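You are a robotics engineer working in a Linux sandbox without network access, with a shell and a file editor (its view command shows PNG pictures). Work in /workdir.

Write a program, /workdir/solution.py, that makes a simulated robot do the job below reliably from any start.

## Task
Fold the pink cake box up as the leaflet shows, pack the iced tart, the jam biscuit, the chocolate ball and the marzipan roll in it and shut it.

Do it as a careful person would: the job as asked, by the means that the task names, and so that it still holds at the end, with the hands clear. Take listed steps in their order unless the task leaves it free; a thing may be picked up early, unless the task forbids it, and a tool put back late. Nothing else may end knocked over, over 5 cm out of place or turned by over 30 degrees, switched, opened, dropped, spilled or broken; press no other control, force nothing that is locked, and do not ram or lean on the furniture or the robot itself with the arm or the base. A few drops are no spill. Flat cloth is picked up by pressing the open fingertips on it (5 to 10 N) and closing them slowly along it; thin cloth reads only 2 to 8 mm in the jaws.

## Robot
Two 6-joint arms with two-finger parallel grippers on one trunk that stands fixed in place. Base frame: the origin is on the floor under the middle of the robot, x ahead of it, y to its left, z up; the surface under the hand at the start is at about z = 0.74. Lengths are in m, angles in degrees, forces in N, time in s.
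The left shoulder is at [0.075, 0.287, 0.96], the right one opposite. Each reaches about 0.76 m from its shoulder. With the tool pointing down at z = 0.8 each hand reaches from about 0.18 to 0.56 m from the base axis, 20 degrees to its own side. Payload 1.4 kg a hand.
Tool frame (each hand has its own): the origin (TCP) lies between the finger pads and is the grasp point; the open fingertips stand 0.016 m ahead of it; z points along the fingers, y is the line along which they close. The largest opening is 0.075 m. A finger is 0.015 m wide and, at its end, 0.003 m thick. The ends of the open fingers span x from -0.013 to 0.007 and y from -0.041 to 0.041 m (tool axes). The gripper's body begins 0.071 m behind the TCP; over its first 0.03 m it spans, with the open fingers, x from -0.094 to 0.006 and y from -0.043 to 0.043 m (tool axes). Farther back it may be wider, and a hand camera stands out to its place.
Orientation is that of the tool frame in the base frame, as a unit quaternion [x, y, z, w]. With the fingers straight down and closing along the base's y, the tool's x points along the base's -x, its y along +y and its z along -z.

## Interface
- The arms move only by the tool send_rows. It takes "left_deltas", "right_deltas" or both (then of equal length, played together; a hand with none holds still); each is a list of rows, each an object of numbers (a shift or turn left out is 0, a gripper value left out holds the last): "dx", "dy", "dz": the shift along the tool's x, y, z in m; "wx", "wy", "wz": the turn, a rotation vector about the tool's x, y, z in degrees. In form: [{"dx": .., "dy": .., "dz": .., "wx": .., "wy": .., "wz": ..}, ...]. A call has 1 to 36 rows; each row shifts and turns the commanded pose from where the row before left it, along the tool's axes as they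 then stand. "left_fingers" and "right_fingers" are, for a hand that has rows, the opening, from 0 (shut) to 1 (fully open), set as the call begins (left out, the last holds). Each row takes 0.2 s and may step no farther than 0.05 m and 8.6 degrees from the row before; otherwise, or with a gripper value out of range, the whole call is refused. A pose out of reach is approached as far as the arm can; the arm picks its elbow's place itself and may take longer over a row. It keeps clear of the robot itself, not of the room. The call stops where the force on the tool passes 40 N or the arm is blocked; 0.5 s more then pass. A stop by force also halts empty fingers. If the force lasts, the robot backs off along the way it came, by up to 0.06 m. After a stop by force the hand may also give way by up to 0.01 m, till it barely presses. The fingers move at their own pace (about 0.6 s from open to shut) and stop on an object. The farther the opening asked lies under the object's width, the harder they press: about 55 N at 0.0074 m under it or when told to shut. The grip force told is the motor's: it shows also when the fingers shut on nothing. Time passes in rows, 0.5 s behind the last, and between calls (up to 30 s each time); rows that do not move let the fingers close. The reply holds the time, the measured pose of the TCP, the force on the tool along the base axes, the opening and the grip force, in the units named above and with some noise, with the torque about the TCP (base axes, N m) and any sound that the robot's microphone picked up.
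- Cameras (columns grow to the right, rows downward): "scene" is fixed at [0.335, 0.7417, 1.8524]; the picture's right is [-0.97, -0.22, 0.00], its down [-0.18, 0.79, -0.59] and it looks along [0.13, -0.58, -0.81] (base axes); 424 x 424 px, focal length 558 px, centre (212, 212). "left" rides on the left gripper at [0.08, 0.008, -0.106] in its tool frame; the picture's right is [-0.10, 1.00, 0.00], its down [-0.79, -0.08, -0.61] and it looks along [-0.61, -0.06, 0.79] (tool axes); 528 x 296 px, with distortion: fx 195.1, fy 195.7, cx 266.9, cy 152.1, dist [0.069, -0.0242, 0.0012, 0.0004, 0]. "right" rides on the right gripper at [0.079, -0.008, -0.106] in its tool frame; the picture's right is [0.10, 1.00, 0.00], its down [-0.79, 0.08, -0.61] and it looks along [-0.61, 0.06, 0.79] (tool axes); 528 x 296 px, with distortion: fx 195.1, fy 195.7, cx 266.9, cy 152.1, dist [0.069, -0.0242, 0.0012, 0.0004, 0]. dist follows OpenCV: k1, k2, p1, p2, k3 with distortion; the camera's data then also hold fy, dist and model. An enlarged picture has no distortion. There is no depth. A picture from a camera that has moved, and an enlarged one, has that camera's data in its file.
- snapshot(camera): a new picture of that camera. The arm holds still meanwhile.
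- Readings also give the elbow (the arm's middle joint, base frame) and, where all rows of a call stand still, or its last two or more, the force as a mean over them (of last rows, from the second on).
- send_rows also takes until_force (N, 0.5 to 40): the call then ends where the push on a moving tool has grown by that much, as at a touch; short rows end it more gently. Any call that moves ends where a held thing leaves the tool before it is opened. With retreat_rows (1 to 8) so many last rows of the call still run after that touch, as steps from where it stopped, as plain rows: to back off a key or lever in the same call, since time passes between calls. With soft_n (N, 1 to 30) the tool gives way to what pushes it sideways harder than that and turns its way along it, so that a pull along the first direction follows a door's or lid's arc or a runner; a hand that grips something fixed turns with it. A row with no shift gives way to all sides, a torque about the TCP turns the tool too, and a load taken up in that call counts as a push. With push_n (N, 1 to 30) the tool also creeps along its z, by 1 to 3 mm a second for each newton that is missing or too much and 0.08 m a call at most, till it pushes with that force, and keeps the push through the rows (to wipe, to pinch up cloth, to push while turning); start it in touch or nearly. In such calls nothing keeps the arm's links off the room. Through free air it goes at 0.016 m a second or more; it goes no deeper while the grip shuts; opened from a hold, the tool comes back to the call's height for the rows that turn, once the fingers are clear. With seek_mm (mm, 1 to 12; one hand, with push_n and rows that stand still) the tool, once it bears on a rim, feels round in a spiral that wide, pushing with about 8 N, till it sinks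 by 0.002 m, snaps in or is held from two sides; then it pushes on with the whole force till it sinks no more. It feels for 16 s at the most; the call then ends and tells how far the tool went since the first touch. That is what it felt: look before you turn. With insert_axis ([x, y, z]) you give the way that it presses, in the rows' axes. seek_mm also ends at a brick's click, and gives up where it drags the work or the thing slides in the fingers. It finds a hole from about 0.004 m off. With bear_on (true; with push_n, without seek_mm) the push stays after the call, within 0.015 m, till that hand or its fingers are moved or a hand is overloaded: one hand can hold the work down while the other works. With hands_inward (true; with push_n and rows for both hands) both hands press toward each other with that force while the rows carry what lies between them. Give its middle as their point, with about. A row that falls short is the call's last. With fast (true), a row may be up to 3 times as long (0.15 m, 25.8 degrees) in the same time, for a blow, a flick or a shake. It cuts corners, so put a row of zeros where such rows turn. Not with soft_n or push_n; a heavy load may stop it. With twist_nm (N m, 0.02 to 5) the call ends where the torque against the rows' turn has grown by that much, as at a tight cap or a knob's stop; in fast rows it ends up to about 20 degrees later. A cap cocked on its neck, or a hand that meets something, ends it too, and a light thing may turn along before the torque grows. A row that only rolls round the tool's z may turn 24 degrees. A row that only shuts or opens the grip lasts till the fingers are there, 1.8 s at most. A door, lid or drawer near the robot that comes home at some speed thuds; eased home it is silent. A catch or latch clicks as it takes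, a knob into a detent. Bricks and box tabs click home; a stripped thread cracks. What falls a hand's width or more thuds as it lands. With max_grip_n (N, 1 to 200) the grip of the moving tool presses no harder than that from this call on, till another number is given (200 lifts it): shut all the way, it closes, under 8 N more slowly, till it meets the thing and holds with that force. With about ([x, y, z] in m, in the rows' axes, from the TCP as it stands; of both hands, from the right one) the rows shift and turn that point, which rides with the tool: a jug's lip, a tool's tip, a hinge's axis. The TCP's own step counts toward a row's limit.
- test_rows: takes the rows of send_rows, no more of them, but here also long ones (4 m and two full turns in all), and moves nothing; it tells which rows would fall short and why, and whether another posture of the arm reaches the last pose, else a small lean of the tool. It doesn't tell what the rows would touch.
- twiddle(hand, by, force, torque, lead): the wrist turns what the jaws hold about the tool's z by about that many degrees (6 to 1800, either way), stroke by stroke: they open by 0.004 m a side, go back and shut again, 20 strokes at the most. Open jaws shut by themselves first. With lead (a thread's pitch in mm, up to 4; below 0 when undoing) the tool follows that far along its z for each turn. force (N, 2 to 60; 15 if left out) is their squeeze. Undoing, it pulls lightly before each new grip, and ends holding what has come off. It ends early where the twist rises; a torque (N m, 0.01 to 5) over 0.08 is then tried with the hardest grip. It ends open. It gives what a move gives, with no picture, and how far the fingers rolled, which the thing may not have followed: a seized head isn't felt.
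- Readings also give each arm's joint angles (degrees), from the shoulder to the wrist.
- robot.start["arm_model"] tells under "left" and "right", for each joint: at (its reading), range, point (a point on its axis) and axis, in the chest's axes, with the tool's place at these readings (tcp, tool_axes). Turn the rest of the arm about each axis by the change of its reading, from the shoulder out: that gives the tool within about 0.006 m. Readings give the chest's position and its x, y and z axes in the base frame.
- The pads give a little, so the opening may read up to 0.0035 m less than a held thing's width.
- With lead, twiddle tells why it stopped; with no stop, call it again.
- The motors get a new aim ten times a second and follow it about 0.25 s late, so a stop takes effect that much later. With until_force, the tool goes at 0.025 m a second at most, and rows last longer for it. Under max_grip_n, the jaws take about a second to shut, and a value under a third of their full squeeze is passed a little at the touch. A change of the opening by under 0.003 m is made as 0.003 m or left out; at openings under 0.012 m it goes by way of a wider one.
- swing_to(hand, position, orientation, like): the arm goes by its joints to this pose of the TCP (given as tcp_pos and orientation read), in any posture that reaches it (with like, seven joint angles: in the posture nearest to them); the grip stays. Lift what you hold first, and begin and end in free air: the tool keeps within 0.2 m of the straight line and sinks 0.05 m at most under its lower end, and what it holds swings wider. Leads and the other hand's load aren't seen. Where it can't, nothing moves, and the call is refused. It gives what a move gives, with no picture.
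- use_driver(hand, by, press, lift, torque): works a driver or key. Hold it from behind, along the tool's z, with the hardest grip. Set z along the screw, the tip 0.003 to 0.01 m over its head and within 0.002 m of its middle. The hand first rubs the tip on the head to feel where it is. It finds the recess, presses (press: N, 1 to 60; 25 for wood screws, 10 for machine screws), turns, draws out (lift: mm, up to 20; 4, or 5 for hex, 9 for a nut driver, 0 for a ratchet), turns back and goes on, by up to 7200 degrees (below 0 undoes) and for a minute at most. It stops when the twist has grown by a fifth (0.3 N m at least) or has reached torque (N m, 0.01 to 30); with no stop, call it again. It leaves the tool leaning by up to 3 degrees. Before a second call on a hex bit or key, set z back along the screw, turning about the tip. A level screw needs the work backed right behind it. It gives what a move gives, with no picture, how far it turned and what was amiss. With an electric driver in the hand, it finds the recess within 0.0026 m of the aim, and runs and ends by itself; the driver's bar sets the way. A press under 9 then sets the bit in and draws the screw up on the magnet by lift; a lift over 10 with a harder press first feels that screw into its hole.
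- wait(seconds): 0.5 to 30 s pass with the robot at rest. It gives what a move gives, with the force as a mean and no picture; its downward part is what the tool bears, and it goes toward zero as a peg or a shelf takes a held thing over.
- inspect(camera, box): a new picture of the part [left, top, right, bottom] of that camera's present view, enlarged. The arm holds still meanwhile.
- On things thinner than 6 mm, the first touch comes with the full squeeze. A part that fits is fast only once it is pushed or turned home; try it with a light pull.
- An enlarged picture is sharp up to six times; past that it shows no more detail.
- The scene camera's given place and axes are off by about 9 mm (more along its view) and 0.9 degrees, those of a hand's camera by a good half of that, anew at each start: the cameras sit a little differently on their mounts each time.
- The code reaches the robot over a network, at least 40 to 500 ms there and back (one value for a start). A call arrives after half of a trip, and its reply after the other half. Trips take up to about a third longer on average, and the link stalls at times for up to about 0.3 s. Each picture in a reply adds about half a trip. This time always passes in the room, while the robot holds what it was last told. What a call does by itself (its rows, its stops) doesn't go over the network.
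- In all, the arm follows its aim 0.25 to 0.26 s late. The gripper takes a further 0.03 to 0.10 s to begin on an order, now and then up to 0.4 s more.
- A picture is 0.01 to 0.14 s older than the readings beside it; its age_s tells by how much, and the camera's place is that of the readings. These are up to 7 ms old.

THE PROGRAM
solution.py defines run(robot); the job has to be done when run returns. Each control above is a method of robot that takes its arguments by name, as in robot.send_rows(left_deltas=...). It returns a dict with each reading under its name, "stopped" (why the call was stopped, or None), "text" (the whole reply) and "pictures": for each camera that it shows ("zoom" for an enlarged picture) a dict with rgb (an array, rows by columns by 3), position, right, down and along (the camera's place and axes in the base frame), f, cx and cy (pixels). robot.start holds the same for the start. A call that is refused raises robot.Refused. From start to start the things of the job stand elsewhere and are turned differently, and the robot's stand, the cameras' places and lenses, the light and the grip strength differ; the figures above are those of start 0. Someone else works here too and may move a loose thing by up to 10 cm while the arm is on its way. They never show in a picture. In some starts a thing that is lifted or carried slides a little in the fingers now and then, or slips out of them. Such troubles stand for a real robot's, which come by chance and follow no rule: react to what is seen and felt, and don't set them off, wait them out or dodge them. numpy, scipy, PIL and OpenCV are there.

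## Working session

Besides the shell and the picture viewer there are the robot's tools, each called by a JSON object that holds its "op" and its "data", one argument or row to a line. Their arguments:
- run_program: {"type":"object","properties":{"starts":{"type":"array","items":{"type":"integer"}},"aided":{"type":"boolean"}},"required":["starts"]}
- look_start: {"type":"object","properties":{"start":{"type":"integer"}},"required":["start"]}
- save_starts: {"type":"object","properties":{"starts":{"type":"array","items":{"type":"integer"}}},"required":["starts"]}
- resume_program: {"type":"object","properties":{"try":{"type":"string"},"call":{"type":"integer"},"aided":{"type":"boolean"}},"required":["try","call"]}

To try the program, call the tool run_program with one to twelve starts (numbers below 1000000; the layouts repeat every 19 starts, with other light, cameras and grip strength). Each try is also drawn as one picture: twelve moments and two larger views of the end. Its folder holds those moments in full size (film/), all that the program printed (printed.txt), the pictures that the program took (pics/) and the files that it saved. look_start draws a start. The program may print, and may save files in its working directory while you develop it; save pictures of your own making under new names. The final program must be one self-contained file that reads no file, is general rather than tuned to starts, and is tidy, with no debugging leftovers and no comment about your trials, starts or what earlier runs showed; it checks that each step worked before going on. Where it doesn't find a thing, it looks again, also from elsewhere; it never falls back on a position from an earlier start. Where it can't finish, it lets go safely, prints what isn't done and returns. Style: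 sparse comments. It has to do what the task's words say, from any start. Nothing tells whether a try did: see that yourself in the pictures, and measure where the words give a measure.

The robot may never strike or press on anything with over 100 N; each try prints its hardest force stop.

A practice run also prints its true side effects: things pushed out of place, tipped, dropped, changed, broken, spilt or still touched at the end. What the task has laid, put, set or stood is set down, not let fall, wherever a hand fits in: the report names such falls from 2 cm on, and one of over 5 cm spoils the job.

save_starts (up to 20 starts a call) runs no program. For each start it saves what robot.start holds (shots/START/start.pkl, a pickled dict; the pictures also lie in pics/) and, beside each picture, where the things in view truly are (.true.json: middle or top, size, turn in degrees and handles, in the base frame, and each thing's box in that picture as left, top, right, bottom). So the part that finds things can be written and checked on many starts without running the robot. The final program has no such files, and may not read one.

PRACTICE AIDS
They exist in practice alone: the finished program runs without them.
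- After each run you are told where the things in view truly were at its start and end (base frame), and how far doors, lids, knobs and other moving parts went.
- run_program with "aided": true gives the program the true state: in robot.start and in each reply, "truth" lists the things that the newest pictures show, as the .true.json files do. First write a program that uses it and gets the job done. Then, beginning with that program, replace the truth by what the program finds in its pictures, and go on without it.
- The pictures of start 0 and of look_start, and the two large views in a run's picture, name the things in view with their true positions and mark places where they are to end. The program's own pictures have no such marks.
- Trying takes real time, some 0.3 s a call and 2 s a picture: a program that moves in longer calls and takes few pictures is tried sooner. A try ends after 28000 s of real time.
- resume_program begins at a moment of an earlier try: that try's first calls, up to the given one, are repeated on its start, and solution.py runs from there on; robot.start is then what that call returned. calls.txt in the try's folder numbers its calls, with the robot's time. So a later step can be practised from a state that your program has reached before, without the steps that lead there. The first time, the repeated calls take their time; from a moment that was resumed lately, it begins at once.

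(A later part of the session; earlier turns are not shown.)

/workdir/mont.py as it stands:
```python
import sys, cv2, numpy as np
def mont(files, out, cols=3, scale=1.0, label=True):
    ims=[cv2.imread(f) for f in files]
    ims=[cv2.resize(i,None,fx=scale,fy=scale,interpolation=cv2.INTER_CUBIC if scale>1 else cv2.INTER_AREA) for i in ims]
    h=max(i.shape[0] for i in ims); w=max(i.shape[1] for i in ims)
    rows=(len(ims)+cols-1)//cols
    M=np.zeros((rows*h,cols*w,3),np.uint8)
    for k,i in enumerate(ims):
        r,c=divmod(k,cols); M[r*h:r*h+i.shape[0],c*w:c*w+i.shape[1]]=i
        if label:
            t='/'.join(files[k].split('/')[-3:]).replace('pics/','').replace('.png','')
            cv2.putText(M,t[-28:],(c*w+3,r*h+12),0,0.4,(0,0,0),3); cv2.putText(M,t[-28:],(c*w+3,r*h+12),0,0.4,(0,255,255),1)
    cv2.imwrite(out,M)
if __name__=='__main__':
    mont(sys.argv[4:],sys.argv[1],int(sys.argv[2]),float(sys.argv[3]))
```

View /workdir/tmp/a.png

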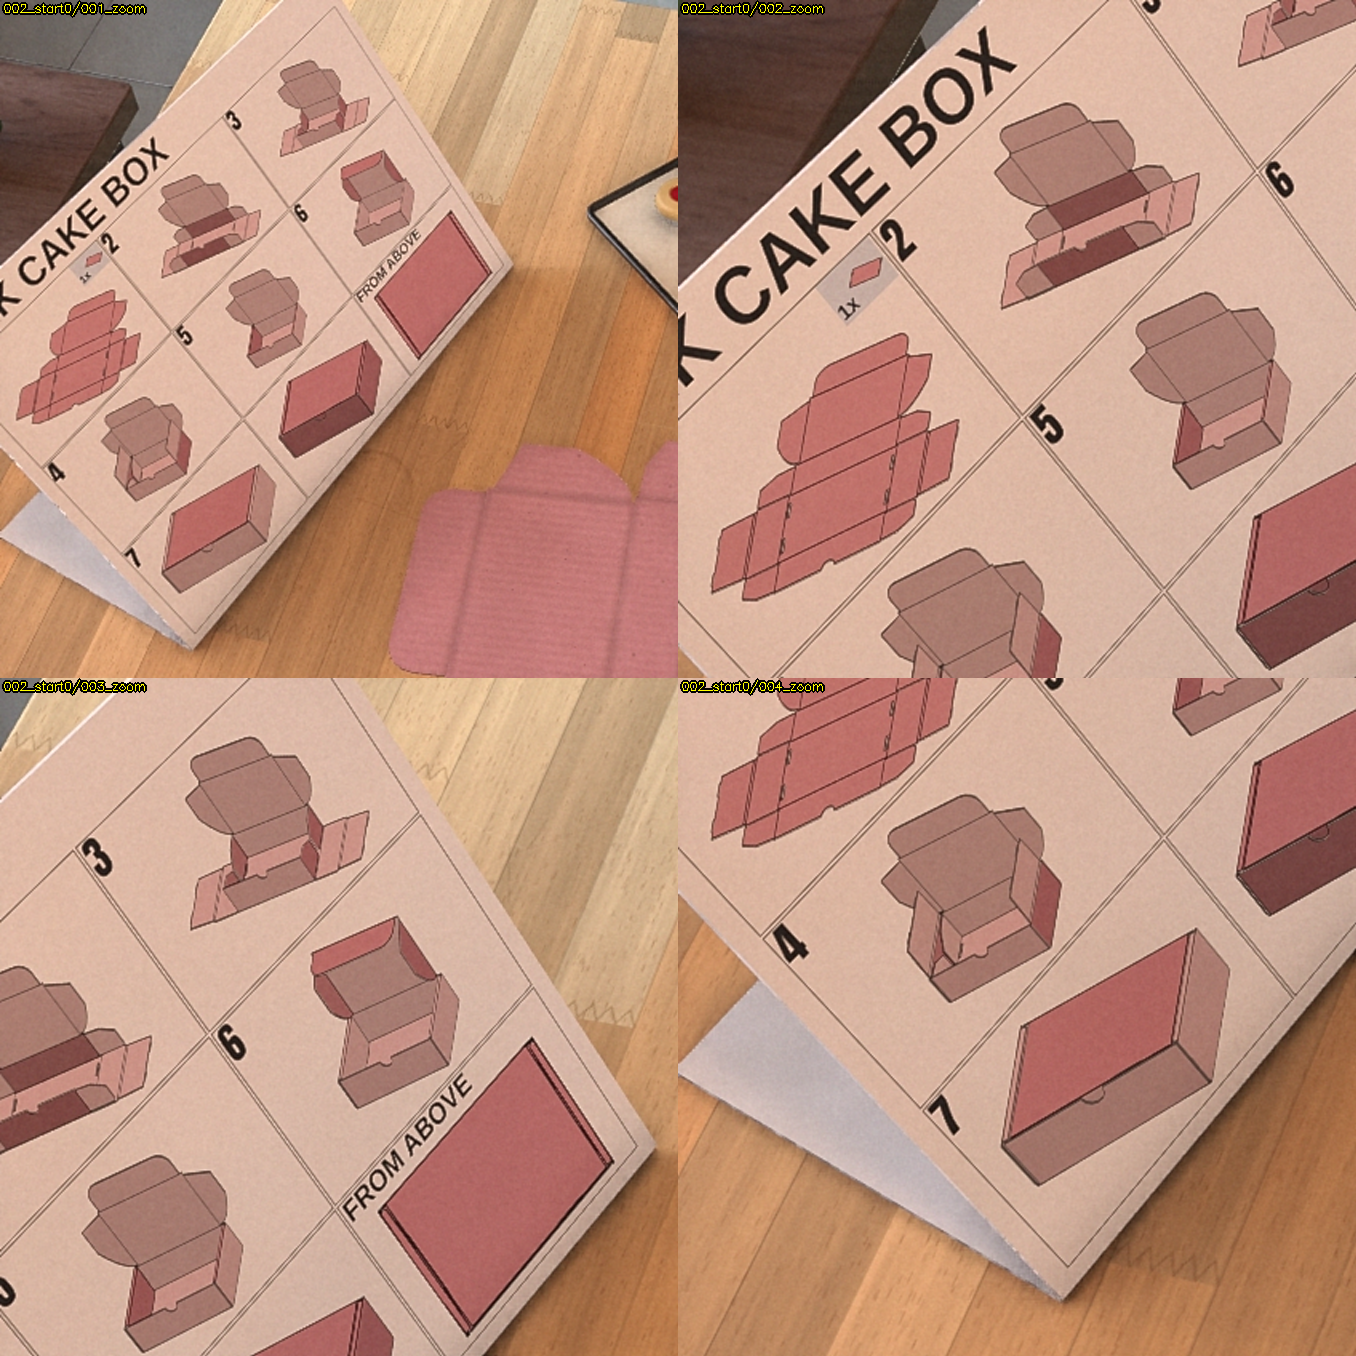

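View /workdir/tmp/b.png

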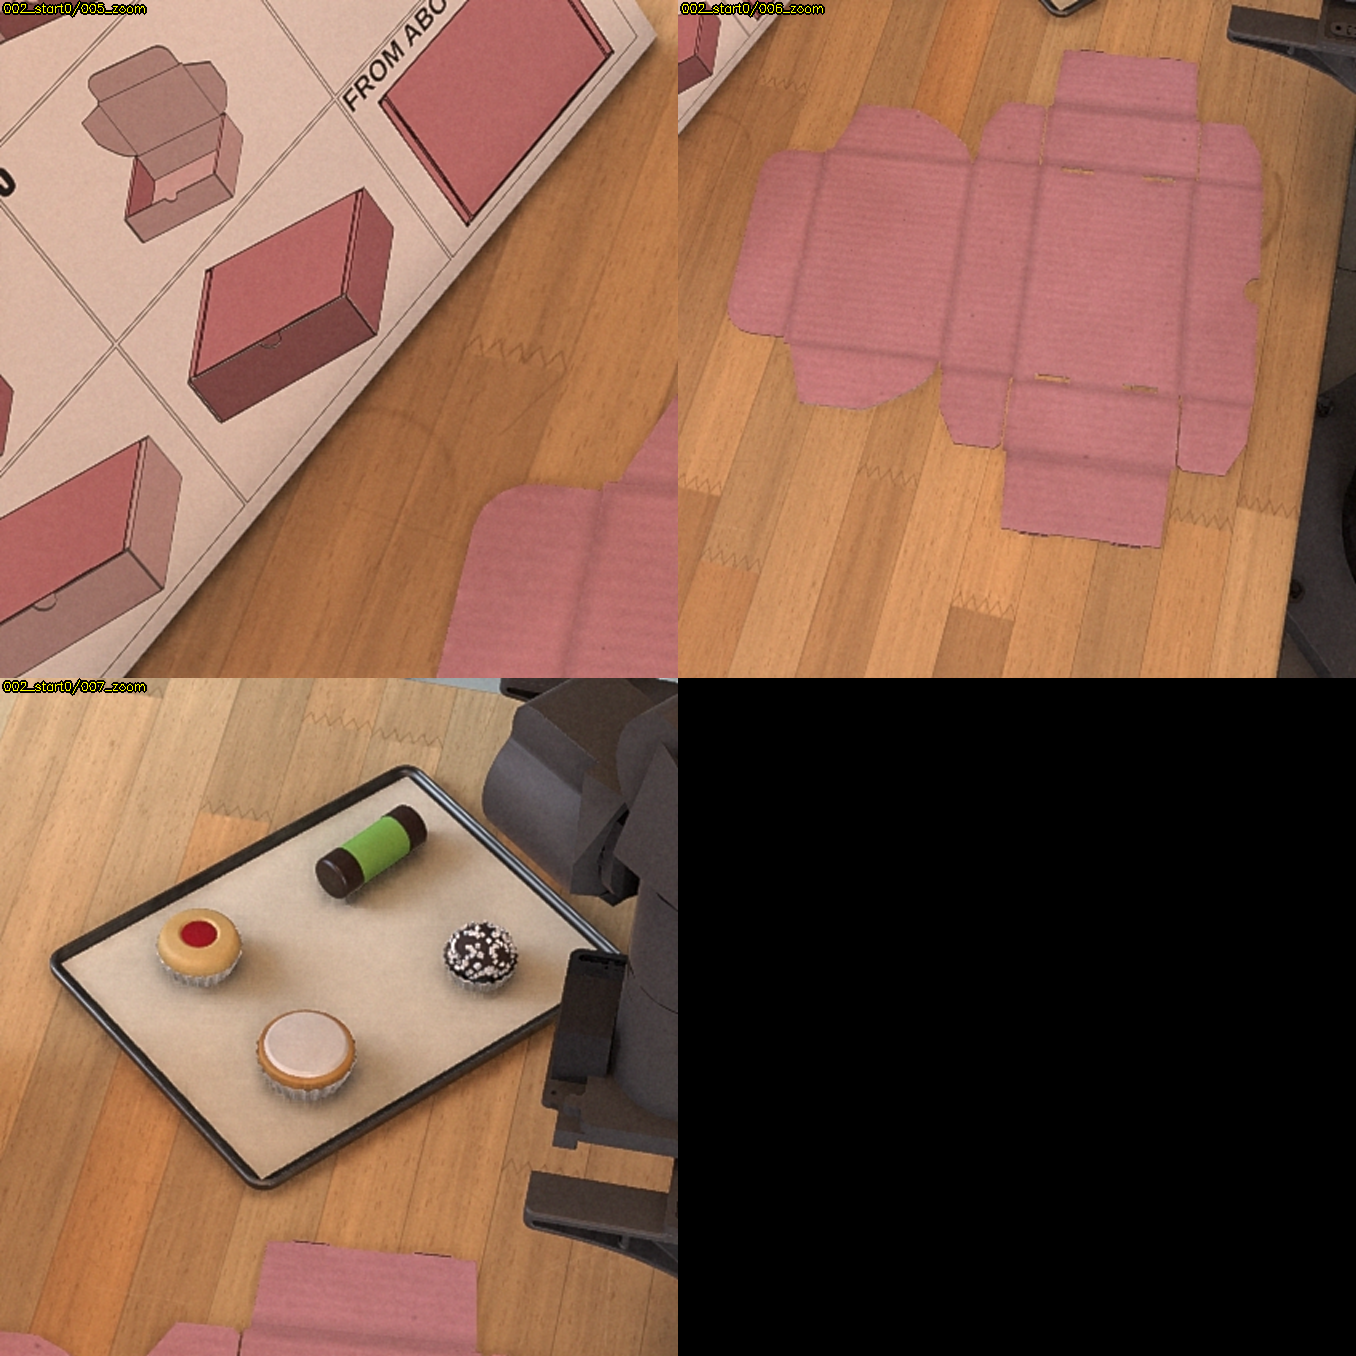

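View /workdir/tmp/c.png

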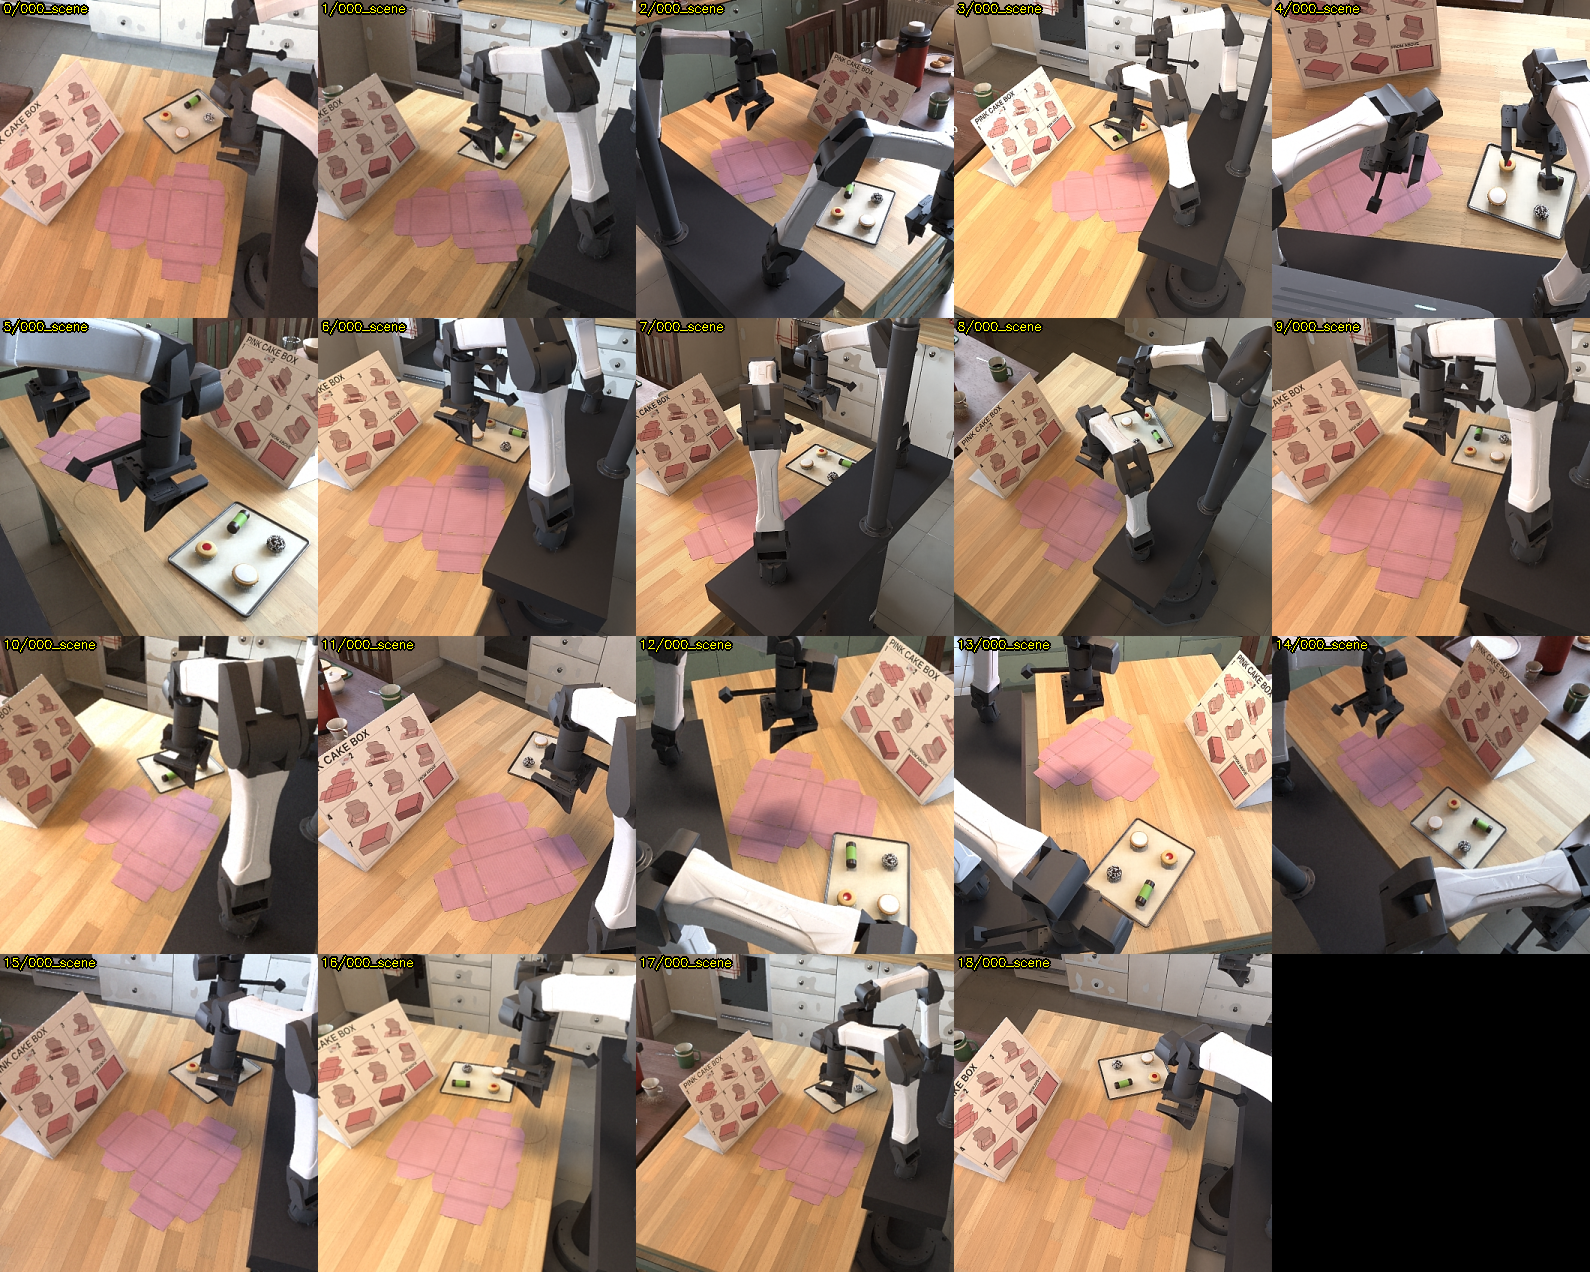

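```bash
cd /workdir; cat > lay.py <<'EOF'
import json,pickle,numpy as np
for s in range(19):
    T={}
    for c in ('scene','left','right'):
        for t in json.load(open(f'shots/{s}/pics/000_{c}.true.json'))['things']: T[t['name']]=t
    st=pickle.load(open(f'shots/{s}/start.pkl','rb'))
    b=T['pink cake box']; c=T.get('cake sheet')
    print(s,b['centre'],b['size'],round(b['yaw']+90),'| sheet',c['centre'][:2],c['yaw'],'| cam',st['pictures']['scene']['position'].round(2),round(st['pictures']['scene']['f']), 'L',np.round(st['left_tcp_pos'],2),'R',np.round(st['right_tcp_pos'],2))
    if s==0: N=set(T)
    if set(T)-N: print('    new', set(T)-N); N|=set(T)
    print('     ',[(n[:4],T[n]['centre'][:2],T[n]['size']) for n in ('iced tart','jam biscuit','chocolate ball','marzipan roll') if n in T])
EOF
python3 lay.py; python3 -c "
import numpy, scipy, cv2, PIL; print(numpy.__version__, scipy.__version__, cv2.__version__)
try:
    import mujoco; print('mj')
except Exception as e: print(e)
try:
    import matplotlib; print('mpl')
except Exception as e: print(e)
"; which gcc g++ cc; free -g
```

```text
0 [0.407, 0.15, 0.741] [0.181, 0.117, 0.002] 6 | sheet [0.483, -0.23] -41.0 | cam [0.34 0.74 1.85] 558 L [0.26 0.09 1.01] R [ 0.32 -0.24  0.95]
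      [('iced', [0.486, -0.153], [0.054, 0.054, 0.025]), ('jam ', [0.558, -0.216], [0.048, 0.048, 0.024]), ('choc', [0.407, -0.244], [0.042, 0.041, 0.03]), ('marz', [0.48, -0.307], [0.026, 0.066, 0.025])]
2.3.5 1.16.1 4.12.0
mj
No module named 'matplotlib'
               total        used        free      shared  buff/cache   available
Mem:               3           0           3           0           0           3
Swap:              0           0           0Traceback (most recent call last):
  File "/workdir/lay.py", line 8, in <module>
    print(s,b['centre'],b['size'],round(b['yaw']+90),'| sheet',c['centre'][:2],c['yaw'],'| cam',st['pictures']['scene']['position'].round(2),round(st['pictures']['scene']['f']), 'L',np.round(st['left_tcp_pos'],2),'R',np.round(st['right_tcp_pos'],2))
                                                               ~^^^^^^^^^^
TypeError: 'NoneType' object is not subscriptable
which: no gcc in (/usr/local/sbin:/usr/local/bin:/usr/sbin:/usr/bin:/sbin:/bin)
which: no g++ in (/usr/local/sbin:/usr/local/bin:/usr/sbin:/usr/bin:/sbin:/bin)
which: no cc in (/usr/local/sbin:/usr/local/bin:/usr/sbin:/usr/bin:/sbin:/bin)
```

```bash
cd /workdir; sed -i "s/c=T.get('cake sheet')/c=T.get('cake sheet',{'centre':[0,0],'yaw':0})/" lay.py; python3 lay.py; python3 -c "import mujoco; print(mujoco.__version__)"
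```

```text
0 [0.407, 0.15, 0.741] [0.181, 0.117, 0.002] 6 | sheet [0.483, -0.23] -41.0 | cam [0.34 0.74 1.85] 558 L [0.26 0.09 1.01] R [ 0.32 -0.24  0.95]
      [('iced', [0.486, -0.153], [0.054, 0.054, 0.025]), ('jam ', [0.558, -0.216], [0.048, 0.048, 0.024]), ('choc', [0.407, -0.244], [0.042, 0.041, 0.03]), ('marz', [0.48, -0.307], [0.026, 0.066, 0.025])]
1 [0.386, 0.184, 0.741] [0.181, 0.117, 0.002] 34 | sheet [0, 0] 0 | cam [-0.01  1.    1.56] 552 L [0.36 0.17 0.95] R [ 0.26 -0.47  1.01]
    new {'pink cake box left back ear', 'pink cake box right back ear'}
      [('iced', [0.561, -0.219], [0.054, 0.054, 0.025]), ('jam ', [0.465, -0.213], [0.048, 0.048, 0.024]), ('choc', [0.568, -0.099], [0.042, 0.041, 0.03]), ('marz', [0.472, -0.093], [0.026, 0.066, 0.025])]
2 [0.37, 0.208, 0.741] [0.181, 0.117, 0.002] -24 | sheet [0, 0] 0 | cam [-0.34 -0.77  1.68] 543 L [0.31 0.12 1.01] R [ 0.3  -0.55  0.95]
    new {'pink cake box right lid wing', 'pink cake box lid'}
      [('iced', [0.441, -0.298], [0.054, 0.054, 0.025]), ('jam ', [0.407, -0.208], [0.048, 0.048, 0.024]), ('choc', [0.553, -0.255], [0.042, 0.041, 0.03]), ('marz', [0.519, -0.166], [0.026, 0.066, 0.025])]
3 [0.323, 0.16, 0.741] [0.181, 0.117, 0.002] 32 | sheet [0, 0] 0 | cam [-0.1   1.21  1.93] 582 L [0.32 0.08 0.95] R [ 0.29 -0.17  1.  ]
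      [('iced', [0.476, -0.259], [0.054, 0.054, 0.025]), ('jam ', [0.394, -0.209], [0.048, 0.048, 0.024]), ('choc', [0.539, -0.158], [0.042, 0.041, 0.03]), ('marz', [0.458, -0.107], [0.026, 0.066, 0.025])]
4 [0.306, 0.146, 0.741] [0.181, 0.117, 0.002] 35 | sheet [0.353, -0.266] -14.0 | cam [ 0.03 -0.06  1.75] 522 L [0.27 0.05 0.95] R [ 0.33 -0.22  0.99]
      [('iced', [0.321, -0.196], [0.054, 0.054, 0.025]), ('jam ', [0.414, -0.219], [0.048, 0.048, 0.024]), ('choc', [0.292, -0.313], [0.042, 0.041, 0.03]), ('marz', [0.386, -0.336], [0.026, 0.066, 0.025])]
5 [0.488, 0.182, 0.741] [0.181, 0.117, 0.002] 28 | sheet [0.578, -0.306] 103.0 | cam [ 0.12 -0.67  1.36] 508 L [0.32 0.08 0.95] R [ 0.34 -0.27  0.95]
    new {'pink cake box left inner wall'}
      [('iced', [0.53, -0.366], [0.054, 0.054, 0.025]), ('jam ', [0.509, -0.273], [0.048, 0.048, 0.024]), ('choc', [0.647, -0.34], [0.042, 0.041, 0.03]), ('marz', [0.626, -0.246], [0.026, 0.066, 0.025])]
6 [0.306, 0.212, 0.741] [0.181, 0.117, 0.002] 19 | sheet [0.352, -0.159] -98.0 | cam [0.05 0.74 1.42] 405 L [0.31 0.12 0.95] R [ 0.36 -0.16  0.95]
      [('iced', [0.419, -0.12], [0.054, 0.054, 0.025]), ('jam ', [0.405, -0.215], [0.048, 0.048, 0.024]), ('choc', [0.3, -0.103], [0.042, 0.041, 0.03]), ('marz', [0.286, -0.198], [0.026, 0.066, 0.025])]
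7 [0.316, 0.155, 0.741] [0.181, 0.117, 0.002] -21 | sheet [0.314, -0.255] -88.0 | cam [-0.41  0.73  1.67] 535 L [0.27 0.06 1.  ] R [ 0.35 -0.29  0.95]
      [('iced', [0.373, -0.206], [0.054, 0.054, 0.025]), ('jam ', [0.376, -0.302], [0.048, 0.048, 0.024]), ('choc', [0.253, -0.209], [0.042, 0.041, 0.03]), ('marz', [0.256, -0.305], [0.026, 0.066, 0.025])]
8 [0.335, 0.27, 0.741] [0.181, 0.117, 0.002] 6 | sheet [0.389, -0.232] -125.0 | cam [-0.21  0.85  2.24] 582 L [0.3  0.15 0.98] R [ 0.35 -0.19  0.95]
      [('iced', [0.466, -0.228], [0.054, 0.054, 0.025]), ('jam ', [0.41, -0.306], [0.048, 0.048, 0.024]), ('choc', [0.368, -0.158], [0.042, 0.041, 0.03]), ('marz', [0.312, -0.237], [0.026, 0.066, 0.025])]
9 [0.344, 0.248, 0.741] [0.181, 0.117, 0.002] 10 | sheet [0.266, -0.185] 2.0 | cam [0.08 0.76 1.42] 416 L [0.3  0.14 0.97] R [ 0.31 -0.12  0.95]
      [('iced', [0.216, -0.127], [0.054, 0.054, 0.025]), ('jam ', [0.312, -0.123], [0.048, 0.048, 0.024]), ('choc', [0.221, -0.247], [0.042, 0.041, 0.03]), ('marz', [0.317, -0.243], [0.026, 0.066, 0.025])]
10 [0.304, 0.107, 0.741] [0.181, 0.117, 0.002] -3 | sheet [0, 0] 0 | cam [0.07 0.59 1.45] 403 L [0.27 0.06 0.95] R [ 0.28 -0.18  1.02]
      [('iced', [0.414, -0.267], [0.054, 0.054, 0.025]), ('jam ', [0.336, -0.211], [0.048, 0.048, 0.024]), ('choc', [0.484, -0.17], [0.042, 0.041, 0.03]), ('marz', [0.406, -0.114], [0.026, 0.066, 0.025])]
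11 [0.336, 0.183, 0.741] [0.181, 0.117, 0.002] -32 | sheet [0, 0] 0 | cam [0.12 0.62 1.53] 461 L [0.27 0.05 0.95] R [ 0.23 -0.49  0.99]
      [('iced', [0.547, -0.304], [0.054, 0.054, 0.025]), ('jam ', [0.453, -0.323], [0.048, 0.048, 0.024]), ('choc', [0.522, -0.186], [0.042, 0.041, 0.03]), ('marz', [0.428, -0.206], [0.026, 0.066, 0.025])]
12 [0.324, 0.172, 0.741] [0.181, 0.117, 0.002] -30 | sheet [0, 0] 0 | cam [ 0.18 -0.56  1.68] 567 L [0.3  0.14 1.01] R [ 0.26 -0.46  1.01]
      [('iced', [0.492, -0.21], [0.054, 0.054, 0.025]), ('jam ', [0.405, -0.17], [0.048, 0.048, 0.024]), ('choc', [0.542, -0.101], [0.042, 0.041, 0.03]), ('marz', [0.455, -0.061], [0.026, 0.066, 0.025])]
13 [0.364, 0.221, 0.741] [0.181, 0.117, 0.002] -51 | sheet [0, 0] 0 | cam [ 0.32 -0.66  1.6 ] 466 L [0.31 0.11 1.  ] R [ 0.24 -0.49  0.97]
      [('iced', [0.468, -0.179], [0.054, 0.054, 0.025]), ('jam ', [0.536, -0.247], [0.048, 0.048, 0.024]), ('choc', [0.384, -0.265], [0.042, 0.041, 0.03]), ('marz', [0.452, -0.332], [0.026, 0.066, 0.025])]
14 [0.372, 0.25, 0.741] [0.181, 0.117, 0.002] 0 | sheet [0, 0] 0 | cam [ 0.06 -0.4   1.66] 418 L [0.37 0.24 0.95] R [ 0.28 -0.44  1.  ]
      [('iced', [0.373, -0.064], [0.054, 0.054, 0.025]), ('jam ', [0.468, -0.05], [0.048, 0.048, 0.024]), ('choc', [0.391, -0.183], [0.042, 0.041, 0.03]), ('marz', [0.486, -0.169], [0.026, 0.066, 0.025])]
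15 [0.35, 0.167, 0.741] [0.181, 0.117, 0.002] -20 | sheet [0.345, -0.246] -36.0 | cam [0.26 0.88 1.74] 582 L [0.27 0.06 0.95] R [ 0.29 -0.17  1.01]
      [('iced', [0.341, -0.169], [0.054, 0.054, 0.025]), ('jam ', [0.419, -0.226], [0.048, 0.048, 0.024]), ('choc', [0.271, -0.266], [0.042, 0.041, 0.03]), ('marz', [0.348, -0.323], [0.026, 0.066, 0.025])]
16 [0.458, 0.169, 0.741] [0.181, 0.117, 0.002] 2 | sheet [0.565, -0.167] 95.0 | cam [0.32 0.67 1.41] 397 L [0.32 0.09 0.95] R [ 0.34 -0.19  0.95]
      [('iced', [0.51, -0.22], [0.054, 0.054, 0.025]), ('jam ', [0.501, -0.125], [0.048, 0.048, 0.024]), ('choc', [0.629, -0.209], [0.042, 0.041, 0.03]), ('marz', [0.62, -0.114], [0.026, 0.066, 0.025])]
17 [0.336, 0.229, 0.741] [0.181, 0.117, 0.002] -4 | sheet [0.4, -0.181] -33.0 | cam [0.05 1.28 1.89] 582 L [0.3  0.14 0.98] R [ 0.26 -0.09  1.01]
      [('iced', [0.392, -0.104], [0.054, 0.054, 0.025]), ('jam ', [0.472, -0.156], [0.048, 0.048, 0.024]), ('choc', [0.327, -0.205], [0.042, 0.041, 0.03]), ('marz', [0.408, -0.257], [0.026, 0.066, 0.025])]
18 [0.466, 0.186, 0.741] [0.181, 0.117, 0.002] -5 | sheet [0, 0] 0 | cam [0.39 0.56 1.65] 401 L [0.32 0.09 0.95] R [ 0.26 -0.47  1.01]
      [('iced', [0.513, -0.247], [0.054, 0.054, 0.025]), ('jam ', [0.465, -0.163], [0.048, 0.048, 0.024]), ('choc', [0.617, -0.187], [0.042, 0.041, 0.03]), ('marz', [0.569, -0.104], [0.026, 0.066, 0.025])]
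3.10.0
```

```bash
cd /workdir; cat > lay2.py <<'EOF'
import json,pickle,numpy as np,collections
D=collections.defaultdict(list)
for s in range(19):
    T={}
    for c in ('scene','left','right'):
        for t in json.load(open(f'shots/{s}/pics/000_{c}.true.json'))['things']: T[t['name']]=t
    b=T['pink cake box']; a=np.radians(b['yaw']+90); R=np.array([[np.cos(a),-np.sin(a),0],[np.sin(a),np.cos(a),0],[0,0,1]])
    o=np.array(b['centre'])
    for n,t in T.items():
        if n.startswith('pink'):
            f=lambda p:R.T@(np.array(p)-o)
            if 'pivot' in t: D[n].append(np.r_[f(t['centre'])[:2],f(t['pivot']),R.T@t['axis'],f(t['handles'][0])[:2] if 'handles' in t else [np.nan]*2,t['shut_open'],t['now']])
            elif 'top' in t: D[n].append(np.r_[f(t['top']),t['size']])
np.set_printoptions(suppress=True,precision=4,linewidth=200)
for n,v in D.items(): print(n[14:].ljust(18),len(v),np.mean(v,0))
EOF
python3 lay2.py; python3 - <<'EOF'
import pickle,numpy as np
st=pickle.load(open('/workdir/shots/0/start.pkl','rb'))
print(st.keys())
EOF
```

```text
inside             19 [ 0.004  -0.0001  0.001   0.142   0.091 ]
front wall         19 [-0.0841  0.     -0.0585  0.      0.      0.0005  1.0004  0.         nan     nan 90.      0.      0.    ]
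right front ear    19 [-0.0828 -0.1141 -0.0849 -0.0885  0.     -1.0004  0.0005  0.     -0.079  -0.1349 90.      0.      0.    ]
left front ear     12 [-0.0829  0.1141 -0.0849  0.0885  0.      0.9999 -0.0005  0.     -0.0789  0.1349 90.      0.      0.    ]
right inner wall   17 [ 0.0002 -0.1732  0.     -0.1476  0.     -1.0007  0.      0.      0.     -0.1911 90.      0.      0.    ]
right outer wall   19 [-0.     -0.117  -0.0001 -0.0909  0.     -1.0004  0.0005  0.         nan     nan 90.      0.      0.    ]
right wall top     19 [-0.     -0.1454 -0.0001 -0.1429  0.     -1.0004  0.0005  0.         nan     nan 90.      0.      0.    ]
left outer wall    15 [ 0.0001  0.1171  0.0001  0.0908  0.      1.0011 -0.0006  0.         nan     nan 90.      0.      0.    ]
left wall top      6 [-0.0003  0.1452 -0.0002  0.1428  0.      0.9999  0.0014  0.         nan     nan 90.      0.      0.    ]
back wall          18 [ 0.0846 -0.0001  0.0586 -0.0002  0.     -0.0011 -1.0003  0.         nan     nan 90.      0.      0.    ]
left back ear      4 [ 0.0829  0.114   0.0849  0.0882  0.      0.9985 -0.0003  0.      0.0788  0.1347 90.      0.      0.    ]
right back ear     17 [ 0.0828 -0.1141  0.085  -0.0886  0.     -1.0006  0.0015  0.      0.0789 -0.135  90.      0.      0.    ]
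right lid wing     9 [ 0.1704 -0.1017  0.1671 -0.0824  0.     -1.0002  0.0007  0.      0.1834 -0.1187 90.      0.      0.    ]
lid                5 [ 0.1679  0.0003  0.1107  0.0003  0.      0.0009 -1.      0.         nan     nan 90.      0.      0.    ]
left inner wall    1 [-0.001   0.1727 -0.0008  0.1476  0.      1.0023  0.0107  0.     -0.0006  0.1906 90.      0.      0.    ]
dict_keys(['stopped', 'text', 't', 'left_tcp_pos', 'left_orientation', 'left_ft_force', 'left_wrist_torque', 'left_width', 'left_gripper_force', 'left_joint angles', 'left_elbow', 'right_tcp_pos', 'right_orientation', 'right_ft_force', 'right_wrist_torque', 'right_width', 'right_gripper_force', 'right_joint angles', 'right_elbow', 'chest position', 'chest axes', 'pictures', 'arm_model'])
```

```bash
cd /workdir; cat > solution.py <<'EOF'
import numpy as np, pickle, time, os, sys
from scipy.spatial.transform import Rotation as Rot
def run(robot):
    print(os.getcwd(), os.listdir('.'), os.path.exists('/workdir/mont.py'))
    print([a for a in dir(robot) if not a.startswith('_')])
    def show(r,h='left'):
        print(r['t'], r[h+'_tcp_pos'], np.round((Rot.from_quat(r[h+'_orientation'])*Rot.from_quat([0,1,0,0])).as_rotvec(degrees=True),2), r[h+'_ft_force'], r['stopped'], list(r.get('pictures',{})), 'truth' in r)
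    show(robot.start)
    t=time.time()
    r=robot.send_rows(left_deltas=[dict(dx=-0.02,dy=0.01,dz=0.02)]*6); show(r); print(r['text']); print(list(r)); print(time.time()-t)
    r=robot.send_rows(left_deltas=[dict(dx=0)]*2); show(r)
    r=robot.send_rows(left_deltas=[dict(dx=0)]*2); show(r)
    r=robot.send_rows(left_deltas=[dict(dx=0.002)]); show(r)
    r=robot.send_rows(left_deltas=[dict(dx=0.002)]); show(r)
    r=robot.send_rows(left_deltas=[dict(dx=0.002)]); show(r)
    r=robot.send_rows(left_deltas=[dict(dz=-0.002)]); show(r)
    r=robot.send_rows(left_deltas=[dict(dz=-0.002)]); show(r)
    r=robot.send_rows(left_deltas=[dict(dz=-0.002)]); show(r)
    r=robot.send_rows(left_deltas=[dict(dz=-0.002)]); show(r)
    print(time.time()-t)
    r=robot.snapshot(camera='left'); show(r); print(time.time()-t)
    r=robot.inspect(camera='left',box=[164,100,364,212]); show(r); print(time.time()-t)
    r=robot.send_rows(left_deltas=[dict(dz=0.01)]*16,left_fingers=0,until_force=6); show(r); print(r['text'])
    r=robot.wait(seconds=0.5); show(r)
    r=robot.snapshot(camera='left')
    r=robot.inspect(camera='scene',box=[200,200,310,310])
    r=robot.send_rows(left_deltas=[dict(dz=-0.01)]*3); show(r)
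    r=robot.inspect(camera='scene',box=[220,200,300,280])
    r=robot.send_rows(left_deltas=[dict(wz=-20)]*4,left_fingers=1); show(r)
    r=robot.inspect(camera='scene',box=[200,180,310,290])
    r=robot.test_rows(left_deltas=[dict(dx=-0.3)]); print(r)
    print(time.time()-t)
EOF
```

```text
(no output)
```

{"op": "run_program", "data": {
  "starts": [0],
  "aided": true
}}

```text
start 0: the program crashed; ended at 11 s after 11 calls; force stops 0; side effects: none; picture: runs/003_start0/film.png
truly, at the start (base frame, m): pink cake box middle [0.407, 0.15, 0.741], turned -84.0 degrees; iced tart middle [0.486, -0.153, 0.756], turned -41.0 degrees; pink cake box inside top [0.411, 0.15, 0.742], turned -84.0 degrees; jam biscuit middle [0.558, -0.216, 0.756], turned -41.0 degrees; chocolate ball middle [0.407, -0.244, 0.759], turned -41.0 degrees; marzipan roll middle [0.48, -0.307, 0.756], turned -35.0 degrees; cake sheet middle [0.483, -0.23, 0.744], turned -41.0 degrees; pink cake box front wall middle [0.323, 0.141, 0.741], turned to 0.0 degrees (shut 90.0, open 0.0); pink cake box right front ear middle [0.337, 0.028, 0.741], turned to -0.0 degrees (shut 90.0, open 0.0); pink cake box left front ear middle [0.312, 0.254, 0.741], turned to -0.0 degrees (shut 90.0, open 0.0); pink cake box right inner wall middle [0.426, -0.022, 0.741], turned to 0.0 degrees (shut 90.0, open 0.0); pink cake box right outer wall middle [0.42, 0.034, 0.741], turned to -0.0 degrees (shut 90.0, open 0.0); pink cake box right wall top middle [0.423, 0.005, 0.741], turned to 0.0 degrees (shut 90.0, open 0.0); pink cake box left outer wall middle [0.394, 0.266, 0.741], turned to -0.0 degrees (shut 90.0, open 0.0); pink cake box left wall top middle [0.391, 0.294, 0.741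], turned to 0.0 degrees (shut 90.0, open 0.0); pink cake box back wall middle [0.491, 0.159, 0.741], turned to -0.0 degrees (shut 90.0, open 0.0)
truly, at the end (base frame, m): pink cake box middle [0.407, 0.15, 0.741], turned -84.0 degrees; iced tart middle [0.486, -0.153, 0.756], turned -41.0 degrees; pink cake box inside top [0.411, 0.15, 0.742], turned -84.0 degrees; jam biscuit middle [0.558, -0.216, 0.756], turned -41.0 degrees; chocolate ball middle [0.407, -0.244, 0.759], turned -41.0 degrees; marzipan roll middle [0.48, -0.307, 0.756], turned -35.0 degrees; pink cake box front wall middle [0.323, 0.141, 0.741], turned to 0.0 degrees (shut 90.0, open 0.0); pink cake box left outer wall middle [0.394, 0.266, 0.741], turned to -0.0 degrees (shut 90.0, open 0.0); pink cake box left front ear middle [0.312, 0.254, 0.741], turned to -0.0 degrees (shut 90.0, open 0.0); pink cake box back wall middle [0.491, 0.159, 0.741], turned to -0.0 degrees (shut 90.0, open 0.0); pink cake box right outer wall middle [0.42, 0.034, 0.741], turned to -0.0 degrees (shut 90.0, open 0.0); pink cake box right front ear middle [0.337, 0.028, 0.741], turned to -0.0 degrees (shut 90.0, open 0.0); pink cake box left wall top middle [0.391, 0.294, 0.741], turned to 0.0 degrees (shut 90.0, open 0.0); pink cake box left back ear middle [0.477, 0.272, 0.741], turned to 0.0 degrees (shut 90.0, open 0.0); pink cake box right wall top middle [0.423, 0.005, 0.741], turned to 0.0 degrees (shut 90.0, open 0.0); pink cake box left inner wall middle [0.388, 0.322, 0.741], turned to 0.0 degrees (shut 90.0, open 0.0)
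truly, parts that move: pink cake box front wall turns from 90 (shut) to 0 (open) degrees: 0 at the start, 0 to 0 on the way, 0 at the end; pink cake box right front ear turns from 90 (shut) to 0 (open) degrees: -0 at the start, -0 to -0 on the way, -0 at the end; pink cake box left front ear turns from 90 (shut) to 0 (open) degrees: -0 at the start, -0 to -0 on the way, -0 at the end; pink cake box right inner wall turns from 90 (shut) to 0 (open) degrees: 0 at the start, 0 to 0 on the way, 0 at the end; pink cake box right outer wall turns from 90 (shut) to 0 (open) degrees: -0 at the start, -0 to -0 on the way, -0 at the end; pink cake box right wall top turns from 90 (shut) to 0 (open) degrees: 0 at the start, 0 to 0 on the way, 0 at the end; pink cake box left outer wall turns from 90 (shut) to 0 (open) degrees: -0 at the start, -0 to -0 on the way, -0 at the end; pink cake box left wall top turns from 90 (shut) to 0 (open) degrees: 0 at the start, 0 to 0 on the way, 0 at the end
torque: [0.02, -0.07, 0.06]
left_width: 0.0749
left_gripper_force: 0.1
left_joint angles: [22.2, 27.7, 0.0, 89.0, 63.1, 90.3, 22.1]
left_elbow: [0.1921, 0.246, 1.194]
right_tcp_pos: [0.3152, -0.2381, 0.9528]
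right_orientation: [0.002, 1.0, -0.001, -0.001]
right_ft_force: [0.9, 0.1, 0.0]
right_wrist_torque: [-0.05, -0.02, 0.02]
right_width: 0.0749
right_gripper_force: 0.0
right_joint angles: [11.7, 7.7, 0.0, 102.5, 69.9, 90.1, 11.9]
right_elbow: [0.1142, -0.289, 1.2219]
left joints allow a turn about the tool's z of: [140.0, -100.0]
chest position: [-0.0, -0.0001, 0.9601]
chest axes: [[1.0, 0.0, 0.0], [0.0, 1.0, 0.0], [0.0, 0.0, 1.0]]
['stopped', 'text', 't', 'left_tcp_pos', 'left_orientation', 'left_ft_force', 'left_wrist_torque', 'left_width', 'left_gripper_force', 'left_joint angles', 'left_elbow', 'right_tcp_pos', 'right_orientation', 'right_ft_force', 'right_wrist_torque', 'right_width', 'right_gripper_force', 'right_joint angles', 'right_elbow', "left joints allow a turn about the tool's z of", 'chest position', 'chest axes', 'truth', 'pictures']
0.6789250373840332
3.0 [0.3765, 0.1535, 0.8965] [ 0.23 -0.23 -0.11] [-2.0, -0.2, 0.0] None [] True
4.1 [0.3765, 0.1535, 0.8965] [ 0.23 -0.23 -0.11] [-2.1, 0.7, -0.3] None [] True
4.9 [0.3758, 0.1532, 0.8953] [ 0.23 -0.23 -0.23] [1.9, -1.0, 0.4] None [] True
6.0 [0.3728, 0.1539, 0.8926] [ 0.46  0.23 -0.23] [1.8, -1.4, -1.1] None [] True
6.8 [0.3715, 0.1538, 0.8937] [ 0.34  0.11 -0.23] [2.0, -1.5, 0.0] None [] True
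7.7 [0.371, 0.1539, 0.8947] [ 0.34 -0.   -0.23] [1.0, -0.6, -1.0] None [] True
8.6 [0.3703, 0.1546, 0.8958] [ 0.46  0.23 -0.23] [0.8, 0.5, -1.4] None [] True
9.5 [0.3706, 0.1544, 0.8969] [ 0.46  0.23 -0.23] [0.0, -0.3, -0.8] None [] True
10.4 [0.3705, 0.1542, 0.8986] [ 0.46  0.34 -0.23] [0.3, 0.9, -1.5] None [] True
4.072610378265381
Traceback (most recent call last):
  File "solution.py", line 21, in run
    r=robot.snapshot(camera='left'); show(r); print(time.time()-t)
                                     ~~~~^^^
  File "solution.py", line 7, in show
    print(r['t'], r[h+'_tcp_pos'], np.round((Rot.from_quat(r[h+'_orientation'])*Rot.from_quat([0,1,0,0])).as_rotvec(degrees=True),2), r[h+'_ft_force'], r['stopped'], list(r.get('pictures',{})), 'truth' in r)
          ~^^^^^
KeyError: 't'
```

```bash
cd /workdir; head -8 runs/003_start0/printed.txt | cut -c1-400; sed -i "s/r=robot.snapshot(camera='left'); show(r);/r=robot.snapshot(camera='left'); print({k:v for k,v in r.items() if k not in ('truth','pictures')});/; s/212\]); show(r);/212]);/" solution.py; cat runs/003_start0/calls.txt
```

```text
/workdir/runs/003_start0 ['.link', 'solution.py', 'printed.txt', 'pics'] True
['Refused', 'start']
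0.0 [0.2566, 0.0928, 1.0136] [-0.   -0.11 -0.23] [0.7, 0.2, -0.4] None ['scene', 'right', 'left'] True
1.8 [0.3765, 0.1537, 0.8965] [ 0.23 -0.23 -0.11] [-5.2, 2.7, -0.5] None [] True
t: 1.8
left_tcp_pos: [0.3765, 0.1537, 0.8965]
left_orientation: [0.001, 1.0, 0.002, 0.002]
left_ft_force: [-5.2, 2.7, -0.5]
1 1.8 s send_rows
2 3.0 s send_rows
3 4.1 s send_rows
4 4.9 s send_rows
5 6.0 s send_rows
6 6.8 s send_rows
7 7.7 s send_rows
8 8.6 s send_rows
9 9.5 s send_rows
10 10.4 s send_rows
11 10.5 s snapshot
```

{"op": "run_program", "data": {
  "starts": [0],
  "aided": true
}}

```text
start 0: the program ran to its end; ended at 23 s after 21 calls; force stops 0; side effects: none; picture: runs/004_start0/film.png
truly, at the start (base frame, m): pink cake box middle [0.407, 0.15, 0.741], turned -84.0 degrees; iced tart middle [0.486, -0.153, 0.756], turned -41.0 degrees; pink cake box inside top [0.411, 0.15, 0.742], turned -84.0 degrees; jam biscuit middle [0.558, -0.216, 0.756], turned -41.0 degrees; chocolate ball middle [0.407, -0.244, 0.759], turned -41.0 degrees; marzipan roll middle [0.48, -0.307, 0.756], turned -35.0 degrees; cake sheet middle [0.483, -0.23, 0.744], turned -41.0 degrees; pink cake box front wall middle [0.323, 0.141, 0.741], turned to 0.0 degrees (shut 90.0, open 0.0); pink cake box right front ear middle [0.337, 0.028, 0.741], turned to -0.0 degrees (shut 90.0, open 0.0); pink cake box left front ear middle [0.312, 0.254, 0.741], turned to -0.0 degrees (shut 90.0, open 0.0); pink cake box right inner wall middle [0.426, -0.022, 0.741], turned to 0.0 degrees (shut 90.0, open 0.0); pink cake box right outer wall middle [0.42, 0.034, 0.741], turned to -0.0 degrees (shut 90.0, open 0.0); pink cake box right wall top middle [0.423, 0.005, 0.741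], turned to 0.0 degrees (shut 90.0, open 0.0); pink cake box left outer wall middle [0.394, 0.266, 0.741], turned to -0.0 degrees (shut 90.0, open 0.0); pink cake box left wall top middle [0.391, 0.294, 0.741], turned to 0.0 degrees (shut 90.0, open 0.0); pink cake box back wall middle [0.491, 0.159, 0.741], turned to -0.0 degrees (shut 90.0, open 0.0)
truly, at the end (base frame, m): pink cake box middle [0.407, 0.15, 0.741], turned -84.0 degrees; iced tart middle [0.486, -0.153, 0.756], turned -41.0 degrees; pink cake box inside top [0.411, 0.15, 0.742], turned -84.0 degrees; jam biscuit middle [0.558, -0.216, 0.756], turned -41.0 degrees; chocolate ball middle [0.407, -0.244, 0.759], turned -41.0 degrees; marzipan roll middle [0.48, -0.307, 0.756], turned -35.0 degrees; pink cake box front wall middle [0.323, 0.141, 0.741], turned to 0.0 degrees (shut 90.0, open 0.0); pink cake box left outer wall middle [0.394, 0.266, 0.741], turned to 0.0 degrees (shut 90.0, open 0.0); pink cake box left front ear middle [0.312, 0.254, 0.741], turned to 0.0 degrees (shut 90.0, open 0.0); pink cake box back wall middle [0.491, 0.159, 0.741], turned to -0.0 degrees (shut 90.0, open 0.0); pink cake box right outer wall middle [0.42, 0.034, 0.741], turned to 0.0 degrees (shut 90.0, open 0.0); pink cake box right front ear middle [0.337, 0.028, 0.741], turned to 0.0 degrees (shut 90.0, open 0.0); pink cake box left wall top middle [0.391, 0.294, 0.741], turned to -0.0 degrees (shut 90.0, open 0.0); pink cake box right wall top middle [0.423, 0.005, 0.741], turned to -0.0 degrees (shut 90.0, open 0.0); pink cake box left back ear middle [0.477, 0.272, 0.741], turned to 0.0 degrees (shut 90.0, open 0.0); pink cake box left inner wall middle [0.388, 0.322, 0.741], turned to -0.0 degrees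 (shut 90.0, open 0.0)
truly, parts that move: pink cake box front wall turns from 90 (shut) to 0 (open) degrees: 0 at the start, 0 to 0 on the way, 0 at the end; pink cake box right front ear turns from 90 (shut) to 0 (open) degrees: -0 at the start, -0 to -0 on the way, 0 at the end; pink cake box left front ear turns from 90 (shut) to 0 (open) degrees: -0 at the start, -0 to -0 on the way, 0 at the end; pink cake box right inner wall turns from 90 (shut) to 0 (open) degrees: 0 at the start, 0 to 0 on the way, 0 at the end; pink cake box right outer wall turns from 90 (shut) to 0 (open) degrees: -0 at the start, -0 to -0 on the way, 0 at the end; pink cake box right wall top turns from 90 (shut) to 0 (open) degrees: 0 at the start, 0 to 0 on the way, -0 at the end; pink cake box left outer wall turns from 90 (shut) to 0 (open) degrees: -0 at the start, -0 to -0 on the way, 0 at the end; pink cake box left wall top turns from 90 (shut) to 0 (open) degrees: 0 at the start, 0 to 0 on the way, -0 at the end
t', 'centre': [0.558, -0.216, 0.756], 'size': [0.048, 0.048, 0.024], 'yaw': -41.0, 'tilt': 0, 'foot_top_z': [0.744, 0.768]}, {'name': 'chocolate ball', 'centre': [0.407, -0.244, 0.759], 'size': [0.042, 0.041, 0.03], 'yaw': -41.0, 'tilt': 0, 'foot_top_z': [0.744, 0.774]}, {'name': 'marzipan roll', 'centre': [0.48, -0.307, 0.756], 'size': [0.026, 0.066, 0.025], 'yaw': -35.0, 'tilt': 0, 'foot_top_z': [0.744, 0.769]}, {'name': 'pink cake box front wall', 'centre': [0.323, 0.141, 0.741], 'moves': 'turns', 'axis': [-0.11, 0.99, 0.0], 'pivot': [0.349, 0.144, 0.741], 'now': 0.0, 'shut_open': [90.0, 0.0]}, {'name': 'pink cake box left outer wall', 'centre': [0.394, 0.266, 0.741], 'moves': 'turns', 'axis': [0.99, 0.11, 0.0], 'pivot': [0.397, 0.24, 0.741], 'now': 0.0, 'shut_open':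 [90.0, 0.0]}, {'name': 'pink cake box left front ear', 'centre': [0.312, 0.254, 0.741], 'handles': [[0.314, 0.275, 0.741]], 'moves': 'turns', 'axis': [0.99, 0.11, 0.0], 'pivot': [0.313, 0.229, 0.741], 'now': 0.0, 'shut_open': [90.0, 0.0]}, {'name': 'pink cake box back wall', 'centre': [0.491, 0.159, 0.741], 'moves': 'turns', 'axis': [0.11, -0.99, 0.0], 'pivot': [0.465, 0.156, 0.741], 'now': -0.0, 'shut_open': [90.0, 0.0]}, {'name': 'pink cake box right outer wall', 'centre': [0.42, 0.034, 0.741], 'moves': 'turns', 'axis': [-0.99, -0.11, 0.0], 'pivot': [0.417, 0.06, 0.741], 'now': 0.0, 'shut_open': [90.0, 0.0]}, {'name': 'pink cake box right front ear', 'centre': [0.337, 0.028, 0.741], 'handles': [[0.343, 0.007, 0.741]], 'moves': 'turns', 'axis': [-0.99, -0.11, 0.0], 'pivot': [0.332, 0.053, 0.741], 'now': 0.0, 'shut_open': [90.0, 0.0]}, {'name': 'pink cake box left wall top', 'centre': [0.391, 0.294, 0.741], 'moves': 'turns', 'axis': [0.99, 0.11, 0.0], 'pivot': [0.392, 0.292, 0.741], 'now': -0.0, 'shut_open': [90.0, 0.0]}, {'name': 'pink cake box right wall top', 'centre': [0.423, 0.005, 0.741], 'moves': 'turns', 'axis': [-0.99, -0.11, 0.0], 'pivot': [0.422, 0.008, 0.741], 'now': -0.0, 'shut_open': [90.0, 0.0]}, {'name': 'pink cake box left back ear', 'centre': [0.477, 0.272, 0.741], 'handles': [[0.471, 0.293, 0.741]], 'moves': 'turns', 'axis': [0.99, 0.11, 0.0], 'pivot': [0.482, 0.247, 0.741], 'now': 0.0, 'shut_open': [90.0, 0.0]}, {'name': 'pink cake box left inner wall', 'centre': [0.388, 0.322, 0.741], 'handles': [[0.386, 0.34, 0.741]], 'moves': 'turns', 'axis': [0.99, 0.11, 0.0], 'pivot': [0.391, 0.297, 0.741], 'now': -0.0, 'shut_open': [90.0, 0.0]}], 'pictures': {}}
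11.751469850540161
```

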